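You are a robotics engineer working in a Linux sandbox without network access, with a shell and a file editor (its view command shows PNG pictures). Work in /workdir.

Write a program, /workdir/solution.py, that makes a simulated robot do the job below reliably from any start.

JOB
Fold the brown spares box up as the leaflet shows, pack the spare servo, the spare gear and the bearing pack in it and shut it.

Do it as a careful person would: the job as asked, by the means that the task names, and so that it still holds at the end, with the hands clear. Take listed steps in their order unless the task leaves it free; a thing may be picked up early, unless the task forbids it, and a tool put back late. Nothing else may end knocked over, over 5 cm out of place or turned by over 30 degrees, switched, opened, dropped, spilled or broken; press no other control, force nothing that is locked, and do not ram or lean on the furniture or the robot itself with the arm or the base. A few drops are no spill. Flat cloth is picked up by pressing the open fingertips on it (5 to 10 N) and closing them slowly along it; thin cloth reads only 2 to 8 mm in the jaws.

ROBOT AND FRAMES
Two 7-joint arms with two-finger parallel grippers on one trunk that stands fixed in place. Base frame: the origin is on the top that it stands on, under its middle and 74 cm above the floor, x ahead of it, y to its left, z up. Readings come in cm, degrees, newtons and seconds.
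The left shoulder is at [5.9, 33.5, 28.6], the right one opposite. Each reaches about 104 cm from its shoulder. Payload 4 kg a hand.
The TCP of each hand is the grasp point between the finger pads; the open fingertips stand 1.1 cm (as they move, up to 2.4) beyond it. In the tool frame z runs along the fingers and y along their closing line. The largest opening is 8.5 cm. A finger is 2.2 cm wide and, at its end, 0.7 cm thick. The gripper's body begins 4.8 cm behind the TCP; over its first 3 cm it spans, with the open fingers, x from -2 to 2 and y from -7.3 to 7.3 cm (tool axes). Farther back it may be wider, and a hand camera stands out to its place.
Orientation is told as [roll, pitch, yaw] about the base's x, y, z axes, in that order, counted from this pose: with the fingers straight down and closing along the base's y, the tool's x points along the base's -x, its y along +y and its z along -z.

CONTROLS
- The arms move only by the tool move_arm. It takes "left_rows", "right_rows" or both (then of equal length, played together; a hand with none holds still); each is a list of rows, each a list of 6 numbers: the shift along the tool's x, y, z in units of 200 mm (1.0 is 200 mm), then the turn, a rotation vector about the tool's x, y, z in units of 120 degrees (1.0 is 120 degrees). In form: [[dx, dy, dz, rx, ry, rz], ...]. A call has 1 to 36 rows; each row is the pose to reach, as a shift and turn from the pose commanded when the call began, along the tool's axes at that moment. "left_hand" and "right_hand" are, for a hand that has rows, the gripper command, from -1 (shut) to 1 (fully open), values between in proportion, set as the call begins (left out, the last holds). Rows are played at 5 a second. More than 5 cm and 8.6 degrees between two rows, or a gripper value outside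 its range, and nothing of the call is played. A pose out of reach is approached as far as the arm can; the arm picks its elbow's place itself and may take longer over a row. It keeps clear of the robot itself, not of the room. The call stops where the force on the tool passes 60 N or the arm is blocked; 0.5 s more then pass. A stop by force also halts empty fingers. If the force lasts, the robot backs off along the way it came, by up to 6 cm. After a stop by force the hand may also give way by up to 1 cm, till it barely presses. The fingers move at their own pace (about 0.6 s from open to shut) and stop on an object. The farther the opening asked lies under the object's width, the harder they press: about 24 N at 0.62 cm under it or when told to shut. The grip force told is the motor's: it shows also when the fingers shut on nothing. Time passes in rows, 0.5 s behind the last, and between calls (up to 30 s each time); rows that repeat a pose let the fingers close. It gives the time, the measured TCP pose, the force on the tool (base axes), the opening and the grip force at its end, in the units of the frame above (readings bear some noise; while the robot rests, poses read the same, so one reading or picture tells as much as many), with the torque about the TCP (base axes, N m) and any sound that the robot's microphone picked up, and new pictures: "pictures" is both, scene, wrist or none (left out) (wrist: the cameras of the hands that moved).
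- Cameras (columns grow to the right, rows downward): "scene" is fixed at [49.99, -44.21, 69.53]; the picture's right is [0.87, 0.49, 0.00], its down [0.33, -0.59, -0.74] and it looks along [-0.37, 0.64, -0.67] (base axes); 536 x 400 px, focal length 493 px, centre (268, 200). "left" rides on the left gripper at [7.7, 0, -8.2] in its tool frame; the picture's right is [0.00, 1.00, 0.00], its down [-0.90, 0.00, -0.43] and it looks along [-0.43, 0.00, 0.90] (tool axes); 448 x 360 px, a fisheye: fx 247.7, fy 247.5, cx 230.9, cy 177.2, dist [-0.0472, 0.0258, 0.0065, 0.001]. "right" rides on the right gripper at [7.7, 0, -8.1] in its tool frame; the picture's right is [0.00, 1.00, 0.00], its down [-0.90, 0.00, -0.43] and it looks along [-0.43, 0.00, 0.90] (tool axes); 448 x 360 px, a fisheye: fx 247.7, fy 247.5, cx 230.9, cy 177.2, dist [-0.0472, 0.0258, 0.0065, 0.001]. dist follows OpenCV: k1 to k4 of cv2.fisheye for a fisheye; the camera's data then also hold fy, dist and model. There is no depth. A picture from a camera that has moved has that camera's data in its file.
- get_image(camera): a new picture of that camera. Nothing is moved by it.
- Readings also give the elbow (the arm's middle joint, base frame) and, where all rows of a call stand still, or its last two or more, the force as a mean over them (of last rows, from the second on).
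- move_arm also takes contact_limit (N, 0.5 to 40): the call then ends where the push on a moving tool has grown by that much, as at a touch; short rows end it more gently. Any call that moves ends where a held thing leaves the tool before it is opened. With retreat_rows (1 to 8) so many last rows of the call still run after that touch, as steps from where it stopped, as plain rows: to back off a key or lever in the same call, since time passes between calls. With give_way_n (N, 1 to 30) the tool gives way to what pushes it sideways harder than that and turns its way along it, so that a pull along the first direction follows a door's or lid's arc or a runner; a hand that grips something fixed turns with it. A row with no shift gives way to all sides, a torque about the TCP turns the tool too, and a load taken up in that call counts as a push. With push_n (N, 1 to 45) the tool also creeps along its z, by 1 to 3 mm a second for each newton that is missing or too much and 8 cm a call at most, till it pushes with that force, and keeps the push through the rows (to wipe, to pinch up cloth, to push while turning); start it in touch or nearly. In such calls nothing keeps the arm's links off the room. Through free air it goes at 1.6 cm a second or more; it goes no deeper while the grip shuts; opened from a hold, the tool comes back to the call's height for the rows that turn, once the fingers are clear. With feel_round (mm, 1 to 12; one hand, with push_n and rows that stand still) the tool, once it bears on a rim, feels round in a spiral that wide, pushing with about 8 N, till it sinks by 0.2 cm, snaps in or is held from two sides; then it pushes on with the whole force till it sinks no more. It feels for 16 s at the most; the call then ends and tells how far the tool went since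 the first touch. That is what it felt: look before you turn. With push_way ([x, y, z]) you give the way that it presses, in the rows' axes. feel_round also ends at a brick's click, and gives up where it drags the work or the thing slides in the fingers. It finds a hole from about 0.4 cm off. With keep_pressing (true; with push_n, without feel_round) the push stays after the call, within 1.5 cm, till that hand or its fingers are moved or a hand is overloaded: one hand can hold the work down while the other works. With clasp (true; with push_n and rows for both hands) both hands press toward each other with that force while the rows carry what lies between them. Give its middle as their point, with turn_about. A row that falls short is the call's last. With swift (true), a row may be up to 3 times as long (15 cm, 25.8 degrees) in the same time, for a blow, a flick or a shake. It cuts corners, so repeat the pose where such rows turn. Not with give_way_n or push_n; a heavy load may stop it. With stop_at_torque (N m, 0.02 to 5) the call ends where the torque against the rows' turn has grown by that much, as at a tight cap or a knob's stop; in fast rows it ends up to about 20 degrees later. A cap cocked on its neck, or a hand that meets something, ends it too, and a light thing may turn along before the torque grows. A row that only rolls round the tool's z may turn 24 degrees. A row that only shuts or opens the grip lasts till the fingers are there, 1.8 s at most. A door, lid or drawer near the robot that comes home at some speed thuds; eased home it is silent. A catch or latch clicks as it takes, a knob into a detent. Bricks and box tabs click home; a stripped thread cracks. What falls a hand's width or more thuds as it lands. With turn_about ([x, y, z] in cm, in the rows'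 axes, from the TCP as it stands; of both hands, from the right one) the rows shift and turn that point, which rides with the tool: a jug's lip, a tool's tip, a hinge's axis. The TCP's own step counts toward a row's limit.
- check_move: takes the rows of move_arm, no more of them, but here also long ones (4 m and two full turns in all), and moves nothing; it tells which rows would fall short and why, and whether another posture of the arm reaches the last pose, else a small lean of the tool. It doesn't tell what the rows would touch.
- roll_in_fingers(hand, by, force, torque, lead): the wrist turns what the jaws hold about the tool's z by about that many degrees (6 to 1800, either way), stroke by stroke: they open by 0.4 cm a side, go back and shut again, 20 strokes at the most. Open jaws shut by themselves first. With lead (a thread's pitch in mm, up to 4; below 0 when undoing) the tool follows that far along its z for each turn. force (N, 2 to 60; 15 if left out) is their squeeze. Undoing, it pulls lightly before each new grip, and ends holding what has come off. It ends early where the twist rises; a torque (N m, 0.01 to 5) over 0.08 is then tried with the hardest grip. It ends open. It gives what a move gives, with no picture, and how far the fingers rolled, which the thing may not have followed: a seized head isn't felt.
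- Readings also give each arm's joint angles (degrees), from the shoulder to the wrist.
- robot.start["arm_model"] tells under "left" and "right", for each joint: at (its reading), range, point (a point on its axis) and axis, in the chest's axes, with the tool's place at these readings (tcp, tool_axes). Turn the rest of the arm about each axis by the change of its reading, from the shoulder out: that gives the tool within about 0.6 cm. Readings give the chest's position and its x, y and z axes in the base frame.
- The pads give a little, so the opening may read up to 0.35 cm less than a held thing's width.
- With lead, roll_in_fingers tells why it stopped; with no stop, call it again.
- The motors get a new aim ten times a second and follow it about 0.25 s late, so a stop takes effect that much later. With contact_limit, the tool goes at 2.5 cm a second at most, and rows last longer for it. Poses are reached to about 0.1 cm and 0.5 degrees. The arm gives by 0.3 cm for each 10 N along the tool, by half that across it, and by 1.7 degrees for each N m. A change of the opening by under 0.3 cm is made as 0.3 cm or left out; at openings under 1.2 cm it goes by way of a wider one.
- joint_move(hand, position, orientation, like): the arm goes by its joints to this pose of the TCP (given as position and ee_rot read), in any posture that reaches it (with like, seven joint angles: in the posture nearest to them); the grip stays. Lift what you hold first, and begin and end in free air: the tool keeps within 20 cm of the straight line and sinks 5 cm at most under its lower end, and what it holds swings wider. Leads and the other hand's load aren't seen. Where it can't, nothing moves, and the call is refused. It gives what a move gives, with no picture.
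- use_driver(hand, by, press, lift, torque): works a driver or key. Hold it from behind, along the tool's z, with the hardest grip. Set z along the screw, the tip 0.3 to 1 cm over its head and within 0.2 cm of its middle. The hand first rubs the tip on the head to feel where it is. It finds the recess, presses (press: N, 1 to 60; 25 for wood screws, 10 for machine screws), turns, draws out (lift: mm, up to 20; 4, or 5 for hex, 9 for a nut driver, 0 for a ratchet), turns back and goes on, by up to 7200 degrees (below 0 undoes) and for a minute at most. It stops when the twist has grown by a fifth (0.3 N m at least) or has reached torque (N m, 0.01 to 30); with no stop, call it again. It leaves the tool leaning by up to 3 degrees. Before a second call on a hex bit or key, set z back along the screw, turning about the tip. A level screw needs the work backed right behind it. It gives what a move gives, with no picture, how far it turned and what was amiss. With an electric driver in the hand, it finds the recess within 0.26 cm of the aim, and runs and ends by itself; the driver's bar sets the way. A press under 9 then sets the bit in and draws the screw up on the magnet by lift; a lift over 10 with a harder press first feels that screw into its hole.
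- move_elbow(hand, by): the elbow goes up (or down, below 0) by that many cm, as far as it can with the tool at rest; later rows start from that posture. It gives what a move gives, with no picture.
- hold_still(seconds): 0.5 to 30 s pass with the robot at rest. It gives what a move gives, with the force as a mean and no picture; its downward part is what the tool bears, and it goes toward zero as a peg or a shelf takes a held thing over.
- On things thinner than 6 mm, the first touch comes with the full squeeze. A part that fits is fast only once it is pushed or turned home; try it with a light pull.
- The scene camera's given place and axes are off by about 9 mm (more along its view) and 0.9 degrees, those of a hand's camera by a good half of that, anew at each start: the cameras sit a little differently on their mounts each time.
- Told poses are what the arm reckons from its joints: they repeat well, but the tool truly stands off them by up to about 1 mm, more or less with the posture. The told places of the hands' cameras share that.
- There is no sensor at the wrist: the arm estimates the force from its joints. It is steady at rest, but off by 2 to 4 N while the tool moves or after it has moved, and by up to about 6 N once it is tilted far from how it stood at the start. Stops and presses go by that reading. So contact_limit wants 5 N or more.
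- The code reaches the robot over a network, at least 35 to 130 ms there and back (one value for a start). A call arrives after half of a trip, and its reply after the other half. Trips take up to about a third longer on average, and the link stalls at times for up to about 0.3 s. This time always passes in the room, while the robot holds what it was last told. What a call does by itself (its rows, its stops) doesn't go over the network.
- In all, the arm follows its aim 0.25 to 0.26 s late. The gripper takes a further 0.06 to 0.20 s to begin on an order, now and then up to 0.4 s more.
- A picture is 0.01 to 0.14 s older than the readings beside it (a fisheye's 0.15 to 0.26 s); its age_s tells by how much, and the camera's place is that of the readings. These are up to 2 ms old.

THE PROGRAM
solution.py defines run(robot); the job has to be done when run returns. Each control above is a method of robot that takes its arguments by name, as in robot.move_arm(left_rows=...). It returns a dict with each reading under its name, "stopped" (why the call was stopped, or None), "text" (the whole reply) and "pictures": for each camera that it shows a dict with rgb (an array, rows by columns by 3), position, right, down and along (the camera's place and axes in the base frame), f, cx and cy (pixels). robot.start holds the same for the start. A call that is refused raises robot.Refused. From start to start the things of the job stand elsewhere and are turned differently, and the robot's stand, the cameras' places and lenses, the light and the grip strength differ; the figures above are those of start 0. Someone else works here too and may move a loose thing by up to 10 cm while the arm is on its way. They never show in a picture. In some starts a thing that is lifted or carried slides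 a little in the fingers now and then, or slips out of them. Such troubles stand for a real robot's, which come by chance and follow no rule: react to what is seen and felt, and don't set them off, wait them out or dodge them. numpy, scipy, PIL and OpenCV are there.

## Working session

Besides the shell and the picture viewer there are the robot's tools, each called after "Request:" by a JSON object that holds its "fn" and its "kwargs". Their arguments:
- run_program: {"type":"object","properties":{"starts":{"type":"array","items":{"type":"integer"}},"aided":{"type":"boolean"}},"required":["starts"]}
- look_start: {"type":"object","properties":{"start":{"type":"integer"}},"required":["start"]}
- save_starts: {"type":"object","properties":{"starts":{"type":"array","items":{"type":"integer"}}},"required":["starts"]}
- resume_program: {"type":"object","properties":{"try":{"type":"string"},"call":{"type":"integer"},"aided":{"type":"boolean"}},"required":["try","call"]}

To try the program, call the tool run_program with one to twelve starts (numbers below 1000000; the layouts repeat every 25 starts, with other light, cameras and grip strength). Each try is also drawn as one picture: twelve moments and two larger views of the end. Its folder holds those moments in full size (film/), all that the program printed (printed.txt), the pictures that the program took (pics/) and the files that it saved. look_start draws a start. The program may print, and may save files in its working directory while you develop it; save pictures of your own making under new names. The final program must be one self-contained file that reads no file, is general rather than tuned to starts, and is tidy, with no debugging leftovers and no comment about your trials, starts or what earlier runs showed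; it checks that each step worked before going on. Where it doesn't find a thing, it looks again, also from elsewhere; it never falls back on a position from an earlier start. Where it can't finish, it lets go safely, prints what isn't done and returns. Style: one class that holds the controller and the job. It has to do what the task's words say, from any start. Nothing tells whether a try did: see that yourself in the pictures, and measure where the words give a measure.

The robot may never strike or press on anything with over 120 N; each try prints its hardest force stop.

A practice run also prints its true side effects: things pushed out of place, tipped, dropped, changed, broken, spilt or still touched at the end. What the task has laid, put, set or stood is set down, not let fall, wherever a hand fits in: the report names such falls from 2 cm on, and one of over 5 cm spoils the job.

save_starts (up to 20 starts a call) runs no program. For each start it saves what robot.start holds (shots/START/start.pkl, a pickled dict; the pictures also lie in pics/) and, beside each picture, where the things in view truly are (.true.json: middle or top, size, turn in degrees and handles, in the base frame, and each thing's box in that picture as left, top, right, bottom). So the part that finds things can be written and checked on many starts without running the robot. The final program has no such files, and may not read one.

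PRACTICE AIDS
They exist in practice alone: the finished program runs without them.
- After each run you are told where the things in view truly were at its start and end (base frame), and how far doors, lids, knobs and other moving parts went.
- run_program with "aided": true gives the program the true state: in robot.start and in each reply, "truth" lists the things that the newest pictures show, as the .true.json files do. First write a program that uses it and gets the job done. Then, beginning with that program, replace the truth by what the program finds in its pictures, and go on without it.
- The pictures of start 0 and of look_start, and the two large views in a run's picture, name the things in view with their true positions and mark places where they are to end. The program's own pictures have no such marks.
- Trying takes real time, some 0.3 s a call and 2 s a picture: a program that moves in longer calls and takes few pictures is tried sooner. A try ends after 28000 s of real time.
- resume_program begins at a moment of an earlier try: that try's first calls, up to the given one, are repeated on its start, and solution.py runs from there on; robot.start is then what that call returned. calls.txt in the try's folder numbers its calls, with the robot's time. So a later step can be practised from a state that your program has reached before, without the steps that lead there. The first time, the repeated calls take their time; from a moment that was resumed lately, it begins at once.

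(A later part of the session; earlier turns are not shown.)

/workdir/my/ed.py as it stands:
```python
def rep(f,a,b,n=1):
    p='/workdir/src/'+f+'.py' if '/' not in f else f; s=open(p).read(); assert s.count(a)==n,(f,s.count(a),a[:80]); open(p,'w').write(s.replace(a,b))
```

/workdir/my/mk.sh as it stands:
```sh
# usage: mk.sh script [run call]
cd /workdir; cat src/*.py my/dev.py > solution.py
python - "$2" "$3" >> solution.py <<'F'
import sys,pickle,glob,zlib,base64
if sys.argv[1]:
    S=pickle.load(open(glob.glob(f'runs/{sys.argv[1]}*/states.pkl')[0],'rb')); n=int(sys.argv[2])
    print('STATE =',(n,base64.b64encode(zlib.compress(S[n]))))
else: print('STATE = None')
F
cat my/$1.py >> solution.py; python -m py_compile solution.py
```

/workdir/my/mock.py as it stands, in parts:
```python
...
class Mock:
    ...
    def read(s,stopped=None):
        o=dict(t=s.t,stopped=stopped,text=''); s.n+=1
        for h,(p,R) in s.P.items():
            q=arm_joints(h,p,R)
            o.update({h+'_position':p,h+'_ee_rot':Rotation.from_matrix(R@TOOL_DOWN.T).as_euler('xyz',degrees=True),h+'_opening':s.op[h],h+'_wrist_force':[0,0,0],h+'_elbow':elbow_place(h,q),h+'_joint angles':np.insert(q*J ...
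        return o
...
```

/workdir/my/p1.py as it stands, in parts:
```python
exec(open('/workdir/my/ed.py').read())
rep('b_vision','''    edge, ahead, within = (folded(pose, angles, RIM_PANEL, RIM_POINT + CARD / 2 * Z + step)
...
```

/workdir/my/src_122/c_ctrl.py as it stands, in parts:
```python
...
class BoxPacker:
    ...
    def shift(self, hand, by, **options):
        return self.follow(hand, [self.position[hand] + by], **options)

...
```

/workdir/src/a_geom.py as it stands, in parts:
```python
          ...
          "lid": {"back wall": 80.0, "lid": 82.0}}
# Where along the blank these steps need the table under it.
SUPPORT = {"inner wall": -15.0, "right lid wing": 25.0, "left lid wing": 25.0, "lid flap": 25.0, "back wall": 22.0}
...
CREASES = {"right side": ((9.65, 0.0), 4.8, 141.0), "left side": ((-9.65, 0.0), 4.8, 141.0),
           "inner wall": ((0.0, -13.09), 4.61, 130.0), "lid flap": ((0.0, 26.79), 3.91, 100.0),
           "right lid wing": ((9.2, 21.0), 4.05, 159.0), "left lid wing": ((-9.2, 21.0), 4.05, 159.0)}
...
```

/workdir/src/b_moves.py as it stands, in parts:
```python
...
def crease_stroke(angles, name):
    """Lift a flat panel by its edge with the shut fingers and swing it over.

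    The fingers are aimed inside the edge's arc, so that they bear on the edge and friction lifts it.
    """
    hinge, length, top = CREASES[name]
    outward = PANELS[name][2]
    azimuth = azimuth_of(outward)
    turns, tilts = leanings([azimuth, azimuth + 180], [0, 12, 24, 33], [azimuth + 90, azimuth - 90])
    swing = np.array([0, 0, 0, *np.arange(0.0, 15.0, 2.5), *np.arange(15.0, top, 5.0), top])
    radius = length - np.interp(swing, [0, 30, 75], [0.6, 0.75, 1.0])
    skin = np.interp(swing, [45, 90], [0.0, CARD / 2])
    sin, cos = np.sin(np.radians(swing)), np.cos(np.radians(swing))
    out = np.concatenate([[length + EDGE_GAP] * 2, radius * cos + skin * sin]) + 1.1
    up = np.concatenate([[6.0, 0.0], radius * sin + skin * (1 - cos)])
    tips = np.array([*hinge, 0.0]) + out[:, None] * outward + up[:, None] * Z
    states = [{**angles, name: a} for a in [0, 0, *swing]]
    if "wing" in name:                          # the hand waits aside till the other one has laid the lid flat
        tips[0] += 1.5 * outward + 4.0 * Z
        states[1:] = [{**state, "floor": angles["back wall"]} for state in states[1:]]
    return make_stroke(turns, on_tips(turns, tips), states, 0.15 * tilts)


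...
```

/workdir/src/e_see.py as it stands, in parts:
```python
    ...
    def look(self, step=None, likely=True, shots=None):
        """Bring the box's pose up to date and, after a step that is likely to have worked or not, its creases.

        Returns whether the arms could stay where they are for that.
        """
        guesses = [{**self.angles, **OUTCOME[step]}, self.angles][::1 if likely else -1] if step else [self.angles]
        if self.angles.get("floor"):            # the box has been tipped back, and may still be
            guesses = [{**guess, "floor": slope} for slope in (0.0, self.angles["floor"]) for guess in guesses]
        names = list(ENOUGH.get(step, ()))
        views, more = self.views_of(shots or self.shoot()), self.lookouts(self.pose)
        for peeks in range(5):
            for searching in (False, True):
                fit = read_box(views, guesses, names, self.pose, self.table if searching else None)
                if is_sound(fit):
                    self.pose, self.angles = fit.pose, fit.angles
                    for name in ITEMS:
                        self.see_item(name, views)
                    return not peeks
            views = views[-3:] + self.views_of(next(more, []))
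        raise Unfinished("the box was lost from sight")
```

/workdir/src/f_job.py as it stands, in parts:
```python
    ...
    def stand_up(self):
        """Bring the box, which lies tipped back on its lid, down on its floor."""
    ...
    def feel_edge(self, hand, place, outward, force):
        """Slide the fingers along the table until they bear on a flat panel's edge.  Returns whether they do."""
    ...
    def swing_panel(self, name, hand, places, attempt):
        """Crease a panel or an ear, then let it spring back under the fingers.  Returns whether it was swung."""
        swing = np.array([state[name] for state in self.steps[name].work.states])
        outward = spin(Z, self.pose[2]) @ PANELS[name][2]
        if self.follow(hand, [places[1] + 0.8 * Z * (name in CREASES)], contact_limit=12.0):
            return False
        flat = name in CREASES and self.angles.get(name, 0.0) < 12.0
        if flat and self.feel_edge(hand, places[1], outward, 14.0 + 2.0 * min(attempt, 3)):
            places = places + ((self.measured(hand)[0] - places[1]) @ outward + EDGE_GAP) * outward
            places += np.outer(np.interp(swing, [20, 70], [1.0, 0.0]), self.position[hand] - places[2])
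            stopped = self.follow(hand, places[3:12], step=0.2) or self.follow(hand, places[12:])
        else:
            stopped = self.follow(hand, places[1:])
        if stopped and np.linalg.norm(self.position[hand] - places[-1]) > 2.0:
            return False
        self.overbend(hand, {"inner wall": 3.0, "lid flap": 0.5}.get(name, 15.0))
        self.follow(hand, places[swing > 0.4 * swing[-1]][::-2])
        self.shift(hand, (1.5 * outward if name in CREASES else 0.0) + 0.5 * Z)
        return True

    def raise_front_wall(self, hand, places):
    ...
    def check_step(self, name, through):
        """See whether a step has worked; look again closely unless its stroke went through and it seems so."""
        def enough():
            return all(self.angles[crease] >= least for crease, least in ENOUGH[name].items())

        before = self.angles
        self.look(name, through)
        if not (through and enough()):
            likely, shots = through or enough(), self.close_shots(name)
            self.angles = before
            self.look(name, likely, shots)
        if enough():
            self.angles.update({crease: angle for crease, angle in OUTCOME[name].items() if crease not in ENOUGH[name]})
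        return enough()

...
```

```bash
cd /workdir; grep -h "stand up" runs/126_*/log.txt | awk '{printf "%s ", $6}'; echo; cp -r src my/src_126; python - <<'E'
exec(open('/workdir/my/ed.py').read())
rep('f_job','''        if "wing" in name:
            self.angles["floor"] = self.angles["back wall"]
            self.stand_up()
''','''        if "wing" in name:                      # the box has been tipped back, and may have stayed so
            self.angles["floor"] = self.angles["back wall"]
''')
rep('f_job','''Returns whether it was swung."""
        swing =''','''Returns whether all felt right."""
        swing =''')
rep('f_job','''        if flat and self.feel_edge(hand, places[1], outward, 14.0 + 2.0 * min(attempt, 3)):
''','''        felt = flat and self.feel_edge(hand, places[1], outward, 14.0 + 2.0 * min(attempt, 3))
        if felt:
''')
rep('f_job','''        self.shift(hand, (1.5 * outward if name in CREASES else 0.0) + 0.5 * Z)
        return True
''','''        self.shift(hand, (1.5 * outward if name in CREASES else 0.0) + 0.5 * Z)
        return felt or not flat
''')
rep('f_job','''look again closely unless its stroke went through and it seems so."""''','''look again closely unless its stroke went through and it clearly has."""''')
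rep('f_job','''        if not (through and enough()):
            likely''','''        if name in HARD_TO_SEE or not (through and enough()):
            likely''')
rep('a_geom','''# Where along the blank these steps need''','''# The steps whose outcome the cameras hardly see from where the hands stand after them.
HARD_TO_SEE = ("back wall", "right lid wing", "left lid wing")
# Where along the blank these steps need''')
rep('e_see','''        if self.angles.get("floor"):            # the box has been tipped back, and may still be
''','''        if self.angles.get("floor"):
''')
E
sed -n '/def look(/,/lost from/p' src/e_see.py | head -12; sh my/mk.sh jv 126_start6002 557
```

```text
4 4 3 2 3 3 3 3 3 4 3 5 4 5 4 4 16 3 4 5 4 4 2 22 22 
    def look(self, step=None, likely=True, shots=None):
        """Bring the box's pose up to date and, after a step that is likely to have worked or not, its creases.

        Returns whether the arms could stay where they are for that.
        """
        guesses = [{**self.angles, **OUTCOME[step]}, self.angles][::1 if likely else -1] if step else [self.angles]
        if self.angles.get("floor"):
            guesses = [{**guess, "floor": slope} for slope in (0.0, self.angles["floor"]) for guess in guesses]
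        names = list(ENOUGH.get(step, ()))
        views, more = self.views_of(shots or self.shoot()), self.lookouts(self.pose)
        for peeks in range(5):
            for searching in (False, True):
```

Request:
{"fn": "resume_program", "kwargs": {"try": "126_start6002", "call": 557, "aided": true}}

```text
start 6002: the program ran to its end; ended at 1660 s after 347 calls; force stops 0; side effects: none; picture: runs/130_start6002/film.png
truly, at the start (base frame, cm): brown spares box middle [16.3, 16.0, 0.2], turned 176.0 degrees; spare servo middle [15.5, 42.8, 1.0], turned -163.0 degrees; brown spares box inside top [16.2, 15.9, 0.3], turned 176.0 degrees; spare gear middle [7.9, 56.5, 1.0], turned -140.0 degrees; bearing pack middle [16.5, -24.0, 1.1], turned -45.0 degrees; box leaflet middle [43.7, 15.2, 13.3], turned -103.0 degrees; brown spares box left back ear middle [27.6, 5.3, 0.2], turned to 0.0 degrees (shut 90.0, open 0.0); brown spares box left lid wing middle [26.0, -4.6, 0.2], turned to 0.0 degrees (shut 90.0, open 0.0); brown spares box left side middle [28.3, 15.3, 0.2], turned to 0.0 degrees (shut 90.0, open 0.0); brown spares box back wall middle [15.6, 6.0, 0.2], turned to -0.0 degrees (shut 90.0, open 0.0); brown spares box lid middle [15.0, -3.5, 0.2], turned to 0.0 degrees (shut 90.0, open 0.0); brown spares box left front ear middle [28.9, 25.5, 0.2], turned to -0.0 degrees (shut 90.0, open 0.0); brown spares box lid flap middle [14.4, -12.6, 0.2], turned to 0.0 degrees (shut 90.0, open 0.0); brown spares box front wall middle [16.9, 26.1, 0.2], turned to -0.0 degrees (shut 90.0, open 0.0); brown spares box wall top middle [17.1, 28.8, 0.2], turned to -0.0 degrees (shut 90.0, open 0.0); brown spares box right lid wing middle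 [4.0, -3.1, 0.2], turned to 0.0 degrees (shut 90.0, open 0.0)
truly, at the end (base frame, cm): brown spares box inside top [25.4, -26.5, 0.3], turned -139.0 degrees; box leaflet middle [43.7, 15.2, 13.3], turned -103.0 degrees
truly, parts that move: brown spares box left back ear turns from 90 (shut) to 0 (open) degrees: 0 at the start, -14.5 to 150.4 on the way, 89.4 at the end; brown spares box left lid wing turns from 90 (shut) to 0 (open) degrees: 0 at the start, 0 to 156.8 on the way, 93 at the end; brown spares box left side turns from 90 (shut) to 0 (open) degrees: 0 at the start, 0 to 141.5 on the way, 90 at the end; brown spares box back wall turns from 90 (shut) to 0 (open) degrees: -0 at the start, -0.1 to 90.5 on the way, 87.5 at the end; brown spares box lid turns from 90 (shut) to 0 (open) degrees: 0 at the start, -0.3 to 94.7 on the way, 94.7 at the end; brown spares box left front ear turns from 90 (shut) to 0 (open) degrees: -0 at the start, -14.5 to 156.5 on the way, 89.6 at the end; brown spares box lid flap turns from 90 (shut) to 0 (open) degrees: 0 at the start, 0 to 98.6 on the way, 84.3 at the end; brown spares box front wall turns from 90 (shut) to 0 (open) degrees: -0 at the start, -0.1 to 91.5 on the way, 89.4 at the end
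FINISHED
```

```bash
cd /workdir; cut -c1-200 runs/130_*/log.txt | grep -v "posture\|hold \["; sh my/mk.sh jv 126_start6023 600
```

```text
== 557 back wall t=957
  look 13 [  28.5  -23.4 -139. ] err [0.08, 0.41, -0.3]  {'lf': (36, 52)}
  by right x 0.0 1.0 0.0 z 0.0 0.0 -1.0 hold -2.0 -1.0 2.9 z -0.4 0.4 -0.8
  look 32 [  28.6  -23.5 -139. ] err [0.06, 0.35, -0.68]  {'lf': (36, 52), 'lid': (5, 5), 'bw': (36, 37)}
  NOTE close ['left', 'left', 'scene']
  look 44 [  28.6  -23.5 -139. ] err [-0.02, 0.09, -0.18]  {'lf': (36, 52), 'lid': (10, 5), 'bw': (33, 37)}
== 601 right lid wing t=1044
  by right x 1.0 -0.0 -0.0 z -0.0 -0.2 -1.0 hold -4.9 16.4 3.0 z -0.2 0.2 -0.9
  edge True -0.19 lag 0.66 z -0.06 F 14.2 3.2 
  look 81 [  30.   -25.2 -139. ] err [-0.41, 0.87, -1.74] 37 {'rlw': (109, 94)}
  NOTE close ['left', 'right', 'scene']
  look 95 [  30.   -25.2 -139. ] err [-0.5, 0.87, -1.3] 37 {'rlw': (106, 94)}
== 652 left lid wing t=1142
  stand up 95 106 peak 5
  tow 126 [  29.  -24. -141.] -> [  19.2  -14.1 -139.3] goal [ 19. -14. 221.]
  by right x -1.0 -0.0 -0.0 z 0.0 -0.2 -1.0 hold 4.9 16.4 3.0 z 0.2 0.2 -0.9
  edge True -0.82 lag 0.92 z 0.23 F 15.9 0.4 NOTE
  NOTE look took 18 calls
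  look 182 [  20.4  -16.  -139. ] err [-0.59, 0.68, 0.28] 37 {}
  NOTE close ['left', 'left', 'scene']
  NOTE look took 10 calls
  look 204 [  20.4  -16.  -139. ] err [-0.63, 0.69, 0.5] 37 {}
  stand up 204 213 peak 4
  tow 234 [  19.  -15. -139.] -> [  25.2  -26.  -138.6] goal [ 25. -26. 221.]
== 791 pack spare servo
  carry 261 spare servo [15. 43. 14.] -> [ 27.8 -21.2 238.4] True ([27.6, -21.4, 1.3], 0)
== 818 pack spare gear
  carry 285 spare gear [ 8. 56.  0.] -> [ 27.3 -28.1   0. ] True ([27.3, -28.4, 1.3], 0)
== 842 pack bearing pack
  carry 306 bearing pack [26. 42.  2.] -> [ 19.9 -28.3   0.1] True ([20.5, -28.0, 1.4], 0)
== 863 lid t=1560
  by right x 0.0 0.9 -0.5 z -0.0 -0.5 -0.9 hold -0.0 -4.8 7.2 z 0.0 0.5 -0.9
  look 340 [  25.3  -26.4 -139. ] err [0.09, 0.25, 0.01]  {'lid': (91, 95), 'bw': (86, 88), 'llw': (120, 93), 'rlw': (106, 93)}
FINISHED
t=1660 calls=347 real=408
```

Request:
{"fn": "resume_program", "kwargs": {"try": "126_start6023", "call": 600, "aided": true}}

```text
start 6023: the program ran to its end; ended at 1614 s after 324 calls; force stops 0; side effects: none; picture: runs/131_start6023/film.png
truly, at the start (base frame, cm): brown spares box middle [10.7, 16.8, 0.2], turned -165.0 degrees; spare servo middle [17.4, 42.6, 1.0], turned 40.0 degrees; brown spares box inside top [10.8, 16.7, 0.3], turned -165.0 degrees; spare gear middle [15.3, 54.2, 1.0], turned 120.0 degrees; bearing pack middle [25.0, -17.1, 1.1], turned 173.0 degrees; box leaflet middle [41.9, 5.5, 13.3], turned -88.0 degrees; brown spares box left lid wing middle [26.7, 0.6, 0.2], turned to 0.0 degrees (shut 90.0, open 0.0); brown spares box left back ear middle [25.0, 10.4, 0.2], turned to 0.0 degrees (shut 90.0, open 0.0); brown spares box left side middle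 [22.4, 20.0, 0.2], turned to 0.0 degrees (shut 90.0, open 0.0); brown spares box lid middle [15.9, -2.1, 0.2], turned to 0.0 degrees (shut 90.0, open 0.0); brown spares box back wall middle [13.4, 7.1, 0.2], turned to -0.0 degrees (shut 90.0, open 0.0); brown spares box lid flap middle [18.4, -10.9, 0.2], turned to 0.0 degrees (shut 90.0, open 0.0); brown spares box left front ear middle [19.6, 29.9, 0.2], turned to -0.0 degrees (shut 90.0, open 0.0); brown spares box right lid wing middle [5.4, -5.3, 0.2], turned to 0.0 degrees (shut 90.0, open 0.0); brown spares box front wall middle [8.0, 26.5, 0.2], turned to -0.0 degrees (shut 90.0, open 0.0); brown spares box right back ear middle [1.8, 4.0, 0.2], turned to 0.0 degrees (shut 90.0, open 0.0)
truly, at the end (base frame, cm): box leaflet middle [41.9, 5.5, 13.3], turned -88.0 degrees
truly, parts that move: brown spares box left lid wing turns from 90 (shut) to 0 (open) degrees: 0 at the start, 0 to 156.1 on the way, 92.5 at the end; brown spares box left back ear turns from 90 (shut) to 0 (open) degrees: 0 at the start, -12.9 to 159.3 on the way, 89.4 at the end; brown spares box left side turns from 90 (shut) to 0 (open) degrees: 0 at the start, 0 to 140.7 on the way, 89.6 at the end; brown spares box lid turns from 90 (shut) to 0 (open) degrees: 0 at the start, -0.5 to 94.8 on the way, 94.8 at the end; brown spares box back wall turns from 90 (shut) to 0 (open) degrees: -0 at the start, -0.7 to 90.5 on the way, 87.5 at the end; brown spares box lid flap turns from 90 (shut) to 0 (open) degrees: 0 at the start, 0 to 93.3 on the way, 83.7 at the end; brown spares box left front ear turns from 90 (shut) to 0 (open) degrees: -0 at the start, -12.9 to 159 on the way, 89.6 at the end; brown spares box right lid wing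 turns from 90 (shut) to 0 (open) degrees: 0 at the start, 0 to 158.2 on the way, 93.6 at the end
FINISHED
```

```bash
cd /workdir; cut -c1-200 runs/131_*/log.txt | grep -v "posture\|hold \["
```

```text
== 600 back wall t=992
    2 SHORT left hand out of reach, approached as far as the arm can: row 4 (row 4: the arm would meet the robot's body; short by 1.1 cm and 7.0 degrees)
  by right x 0.0 1.0 0.0 z 0.0 0.0 -1.0 hold 2.0 -1.0 2.9 z 0.4 0.4 -0.8
  look 30 [  19.7  -19.2 -150. ] err [0.2, -0.01, 0.14]  {'bw': (52, 41), 'lid': (0, 0)}
  NOTE close ['left', 'left', 'scene']
  look 41 [  19.7  -19.2 -150. ] err [0.14, -0.14, -0.52]  {'bw': (41, 41), 'lid': (-1, 0)}
== 641 left lid wing t=1070
  by right x -1.0 -0.0 -0.0 z 0.0 -0.4 -0.9 hold 4.5 16.0 2.9 z 0.4 0.4 -0.8
  edge True -0.43 lag 0.71 z 0.06 F 13.6 0.2 
  look 80 [  20.5  -21.1 -151. ] err [-0.94, 1.86, 0.15] 38 {'llw': (120, 94)}
  NOTE close ['left', 'left', 'scene']
  look 96 [  20.5  -21.1 -151. ] err [-0.67, 1.26, -0.18] 38 {'llw': (93, 94)}
== 696 right lid wing t=1170
  stand up 96 108 peak 4
  by right x 1.0 -0.0 -0.0 z -0.0 -0.4 -0.9 hold -3.3 17.0 3.0 z 0.3 -0.0 -0.9
  edge True 0.18 lag 0.4 z -0.05 F 12.8 2.6 
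  look 149 [  20.7  -21.4 -151. ] err [-1.05, 1.86, 0.27] 38 {'rlw': (91, 95)}
  NOTE close ['left', 'left', 'scene']
  look 164 [  20.7  -21.4 -151. ] err [-0.53, 1.21, -0.39] 38 {'rlw': (112, 95)}
  stand up 164 176 peak 5
  tow 201 [  20.  -20. -151.] -> [  22.7  -25.  -134.6] goal [  23.  -25. -135.]
== 801 pack spare servo
  carry 229 spare servo [18. 42. 40.] -> [ 25.5 -20.6 149.4] True ([25.0, -20.6, 1.3], 0)
== 829 pack spare gear
  carry 259 spare gear [15. 54.  0.] -> [ 25.2 -27.1   0. ] True ([25.1, -27.3, 1.3], 0)
== 859 pack bearing pack
  carry 283 bearing pack [42. 38. -0.] -> [ 18.4 -27.3   0. ] True ([18.1, -27.4, 1.4], 0)
== 883 lid t=1510
  by right x 0.0 0.9 -0.5 z -0.0 -0.5 -0.9 hold -0.0 -4.8 7.2 z 0.0 0.5 -0.9
  look 319 [  22.8  -25.3 -135. ] err [0.1, 0.05, 0.65]  {'bw': (87, 88), 'lid': (90, 95), 'rlw': (112, 94)}
FINISHED
t=1614 calls=324 real=368
```

```bash
cd /workdir; sh my/mk.sh jv
```

```text
(no output)
```

Request:
{"fn": "run_program", "kwargs": {"starts": [6004,6005,6008,6009,6010,6012,6013,6015,6017,6019,6021,6022], "aided": true}}

```text
start 6004: the program ran to its end; ended at 1364 s after 711 calls; force stops 0; side effects: none; picture: runs/132_start6004/film.png
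truly, at the start (base frame, cm): brown spares box middle [24.6, -30.2, 0.2], turned -15.0 degrees; spare servo middle [23.5, -64.4, 1.0], turned 106.0 degrees; brown spares box inside top [24.6, -30.0, 0.3], turned -15.0 degrees; spare gear middle [-0.6, -61.9, 1.0], turned 177.0 degrees; bearing pack middle [29.8, 9.6, 1.1], turned -143.0 degrees; brown spares box right front ear middle [33.7, -43.1, 0.2], turned to -0.0 degrees (shut 90.0, open 0.0); brown spares box right lid wing middle [40.3, -13.7, 0.2], turned to 0.0 degrees (shut 90.0, open 0.0); brown spares box right back ear middle [38.8, -23.5, 0.2], turned to 0.0 degrees (shut 90.0, open 0.0); brown spares box inner wall middle [20.7, -45.2, 0.2], turned to -0.0 degrees (shut 90.0, open 0.0); brown spares box lid flap middle [31.9, -2.4, 0.2], turned to 0.0 degrees (shut 90.0, open 0.0); brown spares box right side middle [36.3, -33.2, 0.2], turned to 0.0 degrees (shut 90.0, open 0.0); brown spares box wall top middle [21.4, -42.6, 0.2], turned to -0.0 degrees (shut 90.0, open 0.0); brown spares box lid middle [29.6, -11.2, 0.2], turned to -0.0 degrees (shut 90.0, open 0.0); brown spares box front wall middle [22.1, -39.9, 0.2], turned to -0.0 degrees (shut 90.0, open 0.0); brown spares box back wall middle [27.1, -20.4, 0.2], turned to -0.0 degrees (shut 90.0, open 0.0)
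truly, at the end (base frame, cm): brown spares box middle [27.9, -12.1, 4.6], turned -1.0 degrees; spare servo middle [23.5, -64.4, 1.0], turned 106.0 degrees; brown spares box inside top [27.9, -11.9, 4.6], turned -1.0 degrees; spare gear middle [-0.6, -61.9, 1.0], turned 177.0 degrees; bearing pack middle [-1.9, 18.0, 1.1], turned -180.0 degrees; brown spares box left lid wing middle [17.0, 6.5, 0.2], turned to 0.5 degrees (shut 90.0, open 0.0); brown spares box left side middle [18.2, -10.6, 6.6], turned to 89.2 degrees (shut 90.0, open 0.0); brown spares box left back ear middle [21.0, -4.8, 2.4], turned to 93.5 degrees (shut 90.0, open 0.0); brown spares box lid flap middle [28.1, 14.5, 1.7], turned to 49.7 degrees (shut 90.0, open 0.0); brown spares box lid middle [28.0, 6.1, 0.2], turned to 0.2 degrees (shut 90.0, open 0.0); brown spares box wall top middle [27.9, -15.3, 12.8], turned to 89.4 degrees (shut 90.0, open 0.0); brown spares box back wall middle [28.0, -3.5, 0.2], turned to 35.7 degrees (shut 90.0, open 0.0); brown spares box inner wall middle [27.9, -16.4, 10.7], turned to 89.8 degrees (shut 90.0, open 0.0); brown spares box front wall middle [27.8, -16.9, 11.1], turned to 89.4 degrees (shut 90.0, open 0.0)
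truly, parts that move: brown spares box right front ear turns from 90 (shut) to 0 (open) degrees: -0 at the start, -13.9 to 159.1 on the way, 89.6 at the end; brown spares box right lid wing turns from 90 (shut) to 0 (open) degrees: 0 at the start, 0 to 161.1 on the way, 96.5 at the end; brown spares box right back ear turns from 90 (shut) to 0 (open) degrees: 0 at the start, -13.9 to 156.3 on the way, 92.9 at the end; brown spares box inner wall turns from 90 (shut) to 0 (open) degrees: -0 at the start, -0 to 125.4 on the way, 89.8 at the end; brown spares box lid flap turns from 90 (shut) to 0 (open) degrees: 0 at the start, 0 to 95.7 on the way, 49.7 at the end; brown spares box right side turns from 90 (shut) to 0 (open) degrees: 0 at the start, 0 to 141.2 on the way, 89.5 at the end; brown spares box wall top turns from 90 (shut) to 0 (open) degrees: -0 at the start, -1.6 to 90.8 on the way, 89.4 at the end; brown spares box lid turns from 90 (shut) to 0 (open) degrees: -0 at the start, -0.4 to 15 on the way, 0.2 at the end
UNFINISHED Unfinished('the box was lost from sight') 711 ['do_steps:2287', 'fold_next:2252', 'check_step:2260', 'look:1815']

start 6005: the program ran to its end; ended at 1217 s after 621 calls; force stops 0; side effects: none; picture: runs/132_start6005/film.png
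truly, at the start (base frame, cm): brown spares box middle [20.2, -8.5, 0.2], turned 166.0 degrees; spare servo middle [33.1, 15.0, 1.0], turned -37.0 degrees; brown spares box inside top [20.1, -8.6, 0.3], turned 166.0 degrees; spare gear middle [11.2, 24.6, 1.0], turned 98.0 degrees; bearing pack middle [23.4, -55.9, 1.1], turned 122.0 degrees; box leaflet middle [50.0, -18.7, 13.3], turned -93.0 degrees; brown spares box left back ear middle [29.4, -21.1, 0.2], turned to 0.0 degrees (shut 90.0, open 0.0); brown spares box left lid wing middle [26.0, -30.5, 0.2], turned to 0.0 degrees (shut 90.0, open 0.0); brown spares box left side middle [31.9, -11.4, 0.2], turned to 0.0 degrees (shut 90.0, open 0.0); brown spares box left front ear middle [34.3, -1.5, 0.2], turned to -0.0 degrees (shut 90.0, open 0.0); brown spares box back wall middle [17.7, -18.3, 0.2], turned to -0.0 degrees (shut 90.0, open 0.0); brown spares box lid middle [15.4, -27.5, 0.2], turned to 0.0 degrees (shut 90.0, open 0.0); brown spares box lid flap middle [13.2, -36.4, 0.2], turned to 0.0 degrees (shut 90.0, open 0.0); brown spares box inner wall middle [23.9, 6.6, 0.2], turned to 0.0 degrees (shut 90.0, open 0.0); brown spares box wall top middle [23.3, 4.0, 0.2], turned to -0.0 degrees (shut 90.0, open 0.0); brown spares box front wall middle [22.6, 1.3, 0.2], turned to -0.0 degrees (shut 90.0, open 0.0)
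truly, at the end (base frame, cm): brown spares box middle [34.8, 26.5, 4.9], turned 151.0 degrees; spare servo middle [1.9, 14.2, 1.0], turned -60.0 degrees; brown spares box inside top [34.7, 26.3, 4.9], turned 151.0 degrees; spare gear middle [25.9, -45.8, 1.0], turned 99.0 degrees; bearing pack middle [23.4, -55.9, 1.1], turned 122.0 degrees; brown spares box wall top middle [36.2, 29.0, 13.2], turned to 89.8 degrees (shut 90.0, open 0.0); brown spares box front wall middle [37.0, 30.5, 11.5], turned to 89.4 degrees (shut 90.0, open 0.0); brown spares box inner wall middle [36.7, 30.0, 11.1], turned to 89.3 degrees (shut 90.0, open 0.0); brown spares box left side middle [42.6, 20.5, 6.8], turned to 89.2 degrees (shut 90.0, open 0.0); box leaflet middle [50.0, -18.7, 13.3], turned -93.0 degrees; brown spares box left back ear middle [37.5, 16.8, 2.3], turned to 92.2 degrees (shut 90.0, open 0.0); brown spares box right side middle [25.6, 29.9, 6.8], turned to 89.2 degrees (shut 90.0, open 0.0); brown spares box back wall middle [30.7, 19.1, 0.2], turned to 37.8 degrees (shut 90.0, open 0.0); brown spares box right back ear middle [25.2, 23.6, 2.4], turned to 92.4 degrees (shut 90.0, open 0.0); brown spares box left lid wing middle [35.6, 5.1, 0.2], turned to 0.7 degrees (shut 90.0, open 0.0); brown spares box lid middle [26.1, 10.7, 0.2], turned to -0.0 degrees (shut 90.0, open 0.0)
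truly, parts that move: brown spares box left back ear turns from 90 (shut) to 0 (open) degrees: 0 at the start, -12.6 to 155.8 on the way, 92.2 at the end; brown spares box left lid wing turns from 90 (shut) to 0 (open) degrees: 0 at the start, 0 to 0.7 on the way, 0.7 at the end; brown spares box left side turns from 90 (shut) to 0 (open) degrees: 0 at the start, 0 to 140.6 on the way, 89.2 at the end; brown spares box left front ear turns from 90 (shut) to 0 (open) degrees: -0 at the start, -12.6 to 158.7 on the way, 89.6 at the end; brown spares box back wall turns from 90 (shut) to 0 (open) degrees: -0 at the start, -0.1 to 89.6 on the way, 37.8 at the end; brown spares box lid turns from 90 (shut) to 0 (open) degrees: 0 at the start, -0.4 to 12.5 on the way, -0 at the end; brown spares box lid flap turns from 90 (shut) to 0 (open) degrees: 0 at the start, 0 to 102.9 on the way, 54 at the end; brown spares box inner wall turns from 90 (shut) to 0 (open) degrees: 0 at the start, -0.8 to 125.2 on the way, 89.3 at the end
UNFINISHED Unfinished('the box was lost from sight') 621 ['do_steps:2287', 'fold_next:2252', 'check_step:2260', 'look:1815']

start 6008: the program ran to its end; ended at 1289 s after 678 calls; force stops 0; side effects: none; picture: runs/132_start6008/film.png
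truly, at the start (base frame, cm): brown spares box middle [25.0, 13.7, 0.2], turned 1.0 degrees; spare servo middle [29.3, -24.5, 1.0], turned -69.0 degrees; brown spares box inside top [25.0, 13.9, 0.3], turned 1.0 degrees; spare gear middle [24.6, -12.7, 1.0], turned 172.0 degrees; bearing pack middle [21.1, 67.6, 1.1], turned -98.0 degrees; brown spares box right front ear middle [37.3, 3.8, 0.2], turned to -0.0 degrees (shut 90.0, open 0.0); brown spares box inner wall middle [25.4, -1.8, 0.2], turned to 0.0 degrees (shut 90.0, open 0.0); brown spares box wall top middle [25.3, 0.9, 0.2], turned to -0.0 degrees (shut 90.0, open 0.0); brown spares box front wall middle [25.2, 3.6, 0.2], turned to -0.0 degrees (shut 90.0, open 0.0); brown spares box right lid wing middle [35.5, 33.9, 0.2], turned to 0.0 degrees (shut 90.0, open 0.0); brown spares box right side middle [37.0, 14.0, 0.2], turned to 0.0 degrees (shut 90.0, open 0.0); brown spares box lid flap middle [24.3, 42.4, 0.2], turned to 0.0 degrees (shut 90.0, open 0.0); brown spares box right back ear middle [36.8, 24.0, 0.2], turned to 0.0 degrees (shut 90.0, open 0.0); brown spares box lid middle [24.5, 33.3, 0.2], turned to 0.0 degrees (shut 90.0, open 0.0); brown spares box left front ear middle [13.2, 3.2, 0.2], turned to -0.0 degrees (shut 90.0, open 0.0); brown spares box back wall middle [24.7, 23.8, 0.2], turned to -0.0 degrees (shut 90.0, open 0.0)
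truly, at the end (base frame, cm): brown spares box middle [34.0, -24.9, 4.4], turned 1.0 degrees; spare servo middle [10.0, -14.0, 1.0], turned -62.0 degrees; brown spares box inside top [34.0, -24.7, 4.5], turned 1.0 degrees; spare gear middle [-1.7, -14.1, 1.0], turned -135.0 degrees; bearing pack middle [21.1, 67.6, 1.1], turned -98.0 degrees; brown spares box left side middle [24.3, -23.7, 6.4], turned to 89.2 degrees (shut 90.0, open 0.0); brown spares box left lid wing middle [24.7, -6.6, 2.6], turned to 95.6 degrees (shut 90.0, open 0.0); brown spares box left back ear middle [26.9, -17.6, 2.4], turned to 91.7 degrees (shut 90.0, open 0.0); brown spares box wall top middle [34.0, -28.3, 12.6], turned to 89.3 degrees (shut 90.0, open 0.0); brown spares box front wall middle [34.1, -29.9, 10.8], turned to 89.4 degrees (shut 90.0, open 0.0)
truly, parts that move: brown spares box right front ear turns from 90 (shut) to 0 (open) degrees: -0 at the start, -21.2 to 162.3 on the way, 89.6 at the end; brown spares box inner wall turns from 90 (shut) to 0 (open) degrees: 0 at the start, 0 to 125.2 on the way, 89.8 at the end; brown spares box wall top turns from 90 (shut) to 0 (open) degrees: -0 at the start, -2 to 90.5 on the way, 89.3 at the end; brown spares box front wall turns from 90 (shut) to 0 (open) degrees: -0 at the start, -0.8 to 91.4 on the way, 89.4 at the end; brown spares box right lid wing turns from 90 (shut) to 0 (open) degrees: 0 at the start, 0 to 162.2 on the way, 97.2 at the end; brown spares box right side turns from 90 (shut) to 0 (open) degrees: 0 at the start, 0 to 143.7 on the way, 89.8 at the end; brown spares box lid flap turns from 90 (shut) to 0 (open) degrees: 0 at the start, 0 to 94.6 on the way, 48.8 at the end; brown spares box right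 back ear turns from 90 (shut) to 0 (open) degrees: 0 at the start, -21.2 to 156.2 on the way, 92.5 at the end
UNFINISHED Unfinished('the box was lost from sight') 678 ['do_steps:2287', 'fold_next:2252', 'check_step:2260', 'look:1815']

start 6009: the program ran to its end; ended at 1166 s after 599 calls; force stops 0; side effects: none; picture: runs/132_start6009/film.png
truly, at the start (base frame, cm): brown spares box middle [26.1, -26.3, 0.2], turned -20.0 degrees; spare servo middle [26.2, -51.5, 1.0], turned 91.0 degrees; brown spares box inside top [26.2, -26.2, 0.3], turned -20.0 degrees; spare gear middle [21.9, -61.0, 1.0], turned 47.0 degrees; bearing pack middle [9.0, 15.2, 1.1], turned -118.0 degrees; brown spares box right lid wing middle [43.2, -11.3, 0.2], turned to 0.0 degrees (shut 90.0, open 0.0); brown spares box right front ear middle [34.0, -40.0, 0.2], turned to -0.0 degrees (shut 90.0, open 0.0); brown spares box lid flap middle [35.8, 0.7, 0.2], turned to 0.0 degrees (shut 90.0, open 0.0); brown spares box right back ear middle [40.8, -20.9, 0.2], turned to 0.0 degrees (shut 90.0, open 0.0); brown spares box lid middle [32.7, -7.8, 0.2], turned to 0.0 degrees (shut 90.0, open 0.0); brown spares box inner wall middle [20.9, -40.9, 0.2], turned to 0.0 degrees (shut 90.0, open 0.0); brown spares box wall top middle [21.8, -38.4, 0.2], turned to -0.0 degrees (shut 90.0, open 0.0); brown spares box right side middle [37.5, -30.4, 0.2], turned to 0.0 degrees (shut 90.0, open 0.0); brown spares box front wall middle [22.7, -35.8, 0.2], turned to -0.0 degrees (shut 90.0, open 0.0); brown spares box back wall middle [29.5, -16.8, 0.2], turned to -0.0 degrees (shut 90.0, open 0.0); brown spares box left lid wing middle [22.4, -3.8, 0.2], turned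 to 0.0 degrees (shut 90.0, open 0.0)
truly, at the end (base frame, cm): brown spares box middle [32.4, -15.6, 4.7], turned -5.0 degrees; spare servo middle [26.2, -51.5, 1.0], turned 91.0 degrees; brown spares box inside top [32.4, -15.3, 4.8], turned -5.0 degrees; spare gear middle [21.9, -61.0, 1.0], turned 47.0 degrees; bearing pack middle [9.0, 15.2, 1.1], turned -118.0 degrees; brown spares box front wall middle [32.0, -20.3, 11.3], turned to 89.4 degrees (shut 90.0, open 0.0); brown spares box wall top middle [32.1, -18.6, 13.0], turned to 88.3 degrees (shut 90.0, open 0.0); brown spares box left side middle [22.9, -13.3, 6.7], turned to 89.1 degrees (shut 90.0, open 0.0); brown spares box left lid wing middle [23.0, 3.7, 0.3], turned to 0.7 degrees (shut 90.0, open 0.0); brown spares box left back ear middle [26.0, -7.8, 2.4], turned to 92.9 degrees (shut 90.0, open 0.0); brown spares box lid flap middle [34.6, 10.8, 1.9], turned to 51.3 degrees (shut 90.0, open 0.0); brown spares box lid middle [33.9, 2.5, 0.3], turned to 0.9 degrees (shut 90.0, open 0.0); brown spares box right side middle [42.1, -14.9, 6.7], turned to 89.6 degrees (shut 90.0, open 0.0); brown spares box back wall middle [33.1, -7.1, 0.2], turned to 36.9 degrees (shut 90.0, open 0.0); brown spares box right lid wing middle [42.9, 2.0, 2.1], turned to 96.2 degrees (shut 90.0, open 0.0); brown spares box right back ear middle [39.9, -9.0, 2.4], turned to 93.4 degrees (shut 90.0, open 0.0)
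truly, parts that move: brown spares box right lid wing turns from 90 (shut) to 0 (open) degrees: 0 at the start, 0 to 160.4 on the way, 96.2 at the end; brown spares box right front ear turns from 90 (shut) to 0 (open) degrees: -0 at the start, -19.4 to 160.5 on the way, 89.6 at the end; brown spares box lid flap turns from 90 (shut) to 0 (open) degrees: 0 at the start, 0 to 98.9 on the way, 51.3 at the end; brown spares box right back ear turns from 90 (shut) to 0 (open) degrees: 0 at the start, -19.4 to 157.7 on the way, 93.4 at the end; brown spares box lid turns from 90 (shut) to 0 (open) degrees: 0 at the start, -0.3 to 16.1 on the way, 0.9 at the end; brown spares box inner wall turns from 90 (shut) to 0 (open) degrees: 0 at the start, 0 to 125.1 on the way, 90.8 at the end; brown spares box wall top turns from 90 (shut) to 0 (open) degrees: -0 at the start, -1 to 90 on the way, 88.3 at the end; brown spares box right side turns from 90 (shut) to 0 (open) degrees: 0 at the start, 0 to 143 on the way, 89.6 at the end
UNFINISHED Unfinished('the box was lost from sight') 599 ['do_steps:2287', 'fold_next:2252', 'check_step:2260', 'look:1815']

start 6010: the program ran to its end; ended at 1698 s after 914 calls; force stops 0; side effects: none; picture: runs/132_start6010/film.png
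truly, at the start (base frame, cm): brown spares box middle [5.9, -13.8, 0.2], turned -178.0 degrees; spare servo middle [0.0, 17.6, 1.0], turned 65.0 degrees; brown spares box inside top [5.9, -14.0, 0.3], turned -178.0 degrees; spare gear middle [9.7, 23.5, 1.0], turned 166.0 degrees; bearing pack middle [20.2, -61.3, 1.1], turned -19.0 degrees; box leaflet middle [39.0, -23.3, 13.3], turned -107.0 degrees; brown spares box left front ear middle [17.6, -3.2, 0.2], turned to -0.0 degrees (shut 90.0, open 0.0); brown spares box left side middle [18.0, -13.5, 0.2], turned to 0.0 degrees (shut 90.0, open 0.0); brown spares box left back ear middle [18.2, -23.5, 0.2], turned to 0.0 degrees (shut 90.0, open 0.0); brown spares box wall top middle [5.5, -1.0, 0.2], turned to -0.0 degrees (shut 90.0, open 0.0); brown spares box front wall middle [5.6, -3.8, 0.2], turned to -0.0 degrees (shut 90.0, open 0.0); brown spares box inner wall middle [5.4, 1.7, 0.2], turned to 0.0 degrees (shut 90.0, open 0.0); brown spares box left lid wing middle [17.5, -33.4, 0.2], turned to 0.0 degrees (shut 90.0, open 0.0)
truly, at the end (base frame, cm): box leaflet middle [39.0, -23.3, 13.3], turned -107.0 degrees
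truly, parts that move: brown spares box left front ear turns from 90 (shut) to 0 (open) degrees: -0 at the start, -6.5 to 163.2 on the way, 89.6 at the end; brown spares box left side turns from 90 (shut) to 0 (open) degrees: 0 at the start, 0 to 137.6 on the way, 89.7 at the end; brown spares box left back ear turns from 90 (shut) to 0 (open) degrees: 0 at the start, -6.5 to 156 on the way, 89.4 at the end; brown spares box wall top turns from 90 (shut) to 0 (open) degrees: -0 at the start, -0 to 90.6 on the way, 86 at the end; brown spares box front wall turns from 90 (shut) to 0 (open) degrees: -0 at the start, -0 to 93.2 on the way, 89.5 at the end; brown spares box inner wall turns from 90 (shut) to 0 (open) degrees: 0 at the start, -1.7 to 125.6 on the way, 93.9 at the end; brown spares box left lid wing turns from 90 (shut) to 0 (open) degrees: 0 at the start, 0 to 158.6 on the way, 94 at the end; brown spares box back wall turns from 90 (shut) to 0 (open) degrees: -0 at the start, -0.1 to 90.5 on the way, 87.5 at the end
FINISHED

start 6012: the program ran to its end; ended at 1637 s after 759 calls; force stops 0; side effects: none; picture: runs/132_start6012/film.png
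truly, at the start (base frame, cm): brown spares box middle [23.5, -25.2, 0.2], turned 12.0 degrees; spare servo middle [26.6, -60.3, 1.0], turned 134.0 degrees; brown spares box inside top [23.4, -25.0, 0.3], turned 12.0 degrees; spare gear middle [27.5, -48.9, 1.0], turned -12.0 degrees; bearing pack middle [10.3, 21.7, 1.1], turned 90.0 degrees; brown spares box right lid wing middle [30.1, -3.4, 0.2], turned to 0.0 degrees (shut 90.0, open 0.0); brown spares box right back ear middle [33.2, -12.9, 0.2], turned to 0.0 degrees (shut 90.0, open 0.0); brown spares box lid middle [19.4, -6.0, 0.2], turned to 0.0 degrees (shut 90.0, open 0.0); brown spares box lid flap middle [17.5, 2.9, 0.2], turned to 0.0 degrees (shut 90.0, open 0.0); brown spares box back wall middle [21.4, -15.3, 0.2], turned to -0.0 degrees (shut 90.0, open 0.0); brown spares box right side middle [35.3, -22.7, 0.2], turned to 0.0 degrees (shut 90.0, open 0.0); brown spares box inner wall middle [26.6, -40.4, 0.2], turned to 0.0 degrees (shut 90.0, open 0.0); brown spares box right front ear middle [37.4, -32.7, 0.2], turned to -0.0 degrees (shut 90.0, open 0.0); brown spares box wall top middle [26.1, -37.7, 0.2], turned to -0.0 degrees (shut 90.0, open 0.0); brown spares box front wall middle [25.5, -35.1, 0.2], turned to -0.0 degrees (shut 90.0, open 0.0); brown spares box left lid wing middle [8.6, -8.0, 0.2], turned to 0.0 degrees (shut 90.0, open 0.0)
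truly, at the end (base frame, cm): brown spares box middle [33.0, 10.3, 4.8], turned 11.0 degrees; spare servo middle [26.6, -60.3, 1.0], turned 134.0 degrees; brown spares box inside top [32.9, 10.5, 4.8], turned 11.0 degrees; spare gear middle [27.5, -48.9, 1.0], turned -12.0 degrees; bearing pack middle [2.0, 14.0, 1.1], turned 120.0 degrees; brown spares box front wall middle [33.8, 5.8, 11.4], turned to 89.4 degrees (shut 90.0, open 0.0); brown spares box wall top middle [33.5, 7.4, 13.1], turned to 88.6 degrees (shut 90.0, open 0.0); brown spares box inner wall middle [33.7, 6.3, 11.0], turned to 90.6 degrees (shut 90.0, open 0.0); brown spares box left side middle [23.2, 10.0, 6.7], turned to 89.1 degrees (shut 90.0, open 0.0)
truly, parts that move: brown spares box right lid wing turns from 90 (shut) to 0 (open) degrees: 0 at the start, 0 to 158 on the way, 94.7 at the end; brown spares box right back ear turns from 90 (shut) to 0 (open) degrees: 0 at the start, -14.5 to 157.9 on the way, 93.5 at the end; brown spares box lid turns from 90 (shut) to 0 (open) degrees: 0 at the start, -0.2 to 15.9 on the way, 0.9 at the end; brown spares box lid flap turns from 90 (shut) to 0 (open) degrees: 0 at the start, 0 to 95.1 on the way, 49.2 at the end; brown spares box back wall turns from 90 (shut) to 0 (open) degrees: -0 at the start, -0.1 to 90.2 on the way, 37.3 at the end; brown spares box right side turns from 90 (shut) to 0 (open) degrees: 0 at the start, 0 to 141.5 on the way, 89.1 at the end; brown spares box inner wall turns from 90 (shut) to 0 (open) degrees: 0 at the start, 0 to 126.1 on the way, 90.6 at the end; brown spares box right front ear turns from 90 (shut) to 0 (open) degrees: -0 at the start, -14.5 to 163 on the way, 89.6 at the end
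UNFINISHED Unfinished('the box was lost from sight') 759 ['do_steps:2287', 'fold_next:2252', 'check_step:2260', 'look:1815']

start 6013: the program ran to its end; ended at 1695 s after 902 calls; force stops 0; side effects: none; picture: runs/132_start6013/film.png
truly, at the start (base frame, cm): brown spares box middle [13.6, 16.5, 0.2], turned -3.0 degrees; spare servo middle [25.2, -4.2, 1.0], turned 153.0 degrees; brown spares box inside top [13.6, 16.6, 0.3], turned -3.0 degrees; spare gear middle [12.9, -13.5, 1.0], turned -72.0 degrees; bearing pack middle [3.9, 61.7, 1.1], turned 139.0 degrees; brown spares box right front ear middle [25.2, 5.7, 0.2], turned to -0.0 degrees (shut 90.0, open 0.0); brown spares box right side middle [25.6, 15.9, 0.2], turned to 0.0 degrees (shut 90.0, open 0.0); brown spares box right back ear middle [26.0, 25.9, 0.2], turned to 0.0 degrees (shut 90.0, open 0.0); brown spares box right lid wing middle [25.5, 35.9, 0.2], turned to 0.0 degrees (shut 90.0, open 0.0); brown spares box front wall middle [13.1, 6.4, 0.2], turned to -0.0 degrees (shut 90.0, open 0.0); brown spares box wall top middle [13.0, 3.7, 0.2], turned to -0.0 degrees (shut 90.0, open 0.0); brown spares box inner wall middle [12.9, 1.0, 0.2], turned to 0.0 degrees (shut 90.0, open 0.0); brown spares box lid flap middle [14.8, 45.2, 0.2], turned to 0.0 degrees (shut 90.0, open 0.0); brown spares box back wall middle [14.0, 26.5, 0.2], turned to -0.0 degrees (shut 90.0, open 0.0); brown spares box lid middle [14.4, 36.1, 0.2], turned to 0.0 degrees (shut 90.0, open 0.0)
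truly, at the end (base frame, cm): brown spares box inside top [24.5, 38.7, 0.3], turned -2.0 degrees
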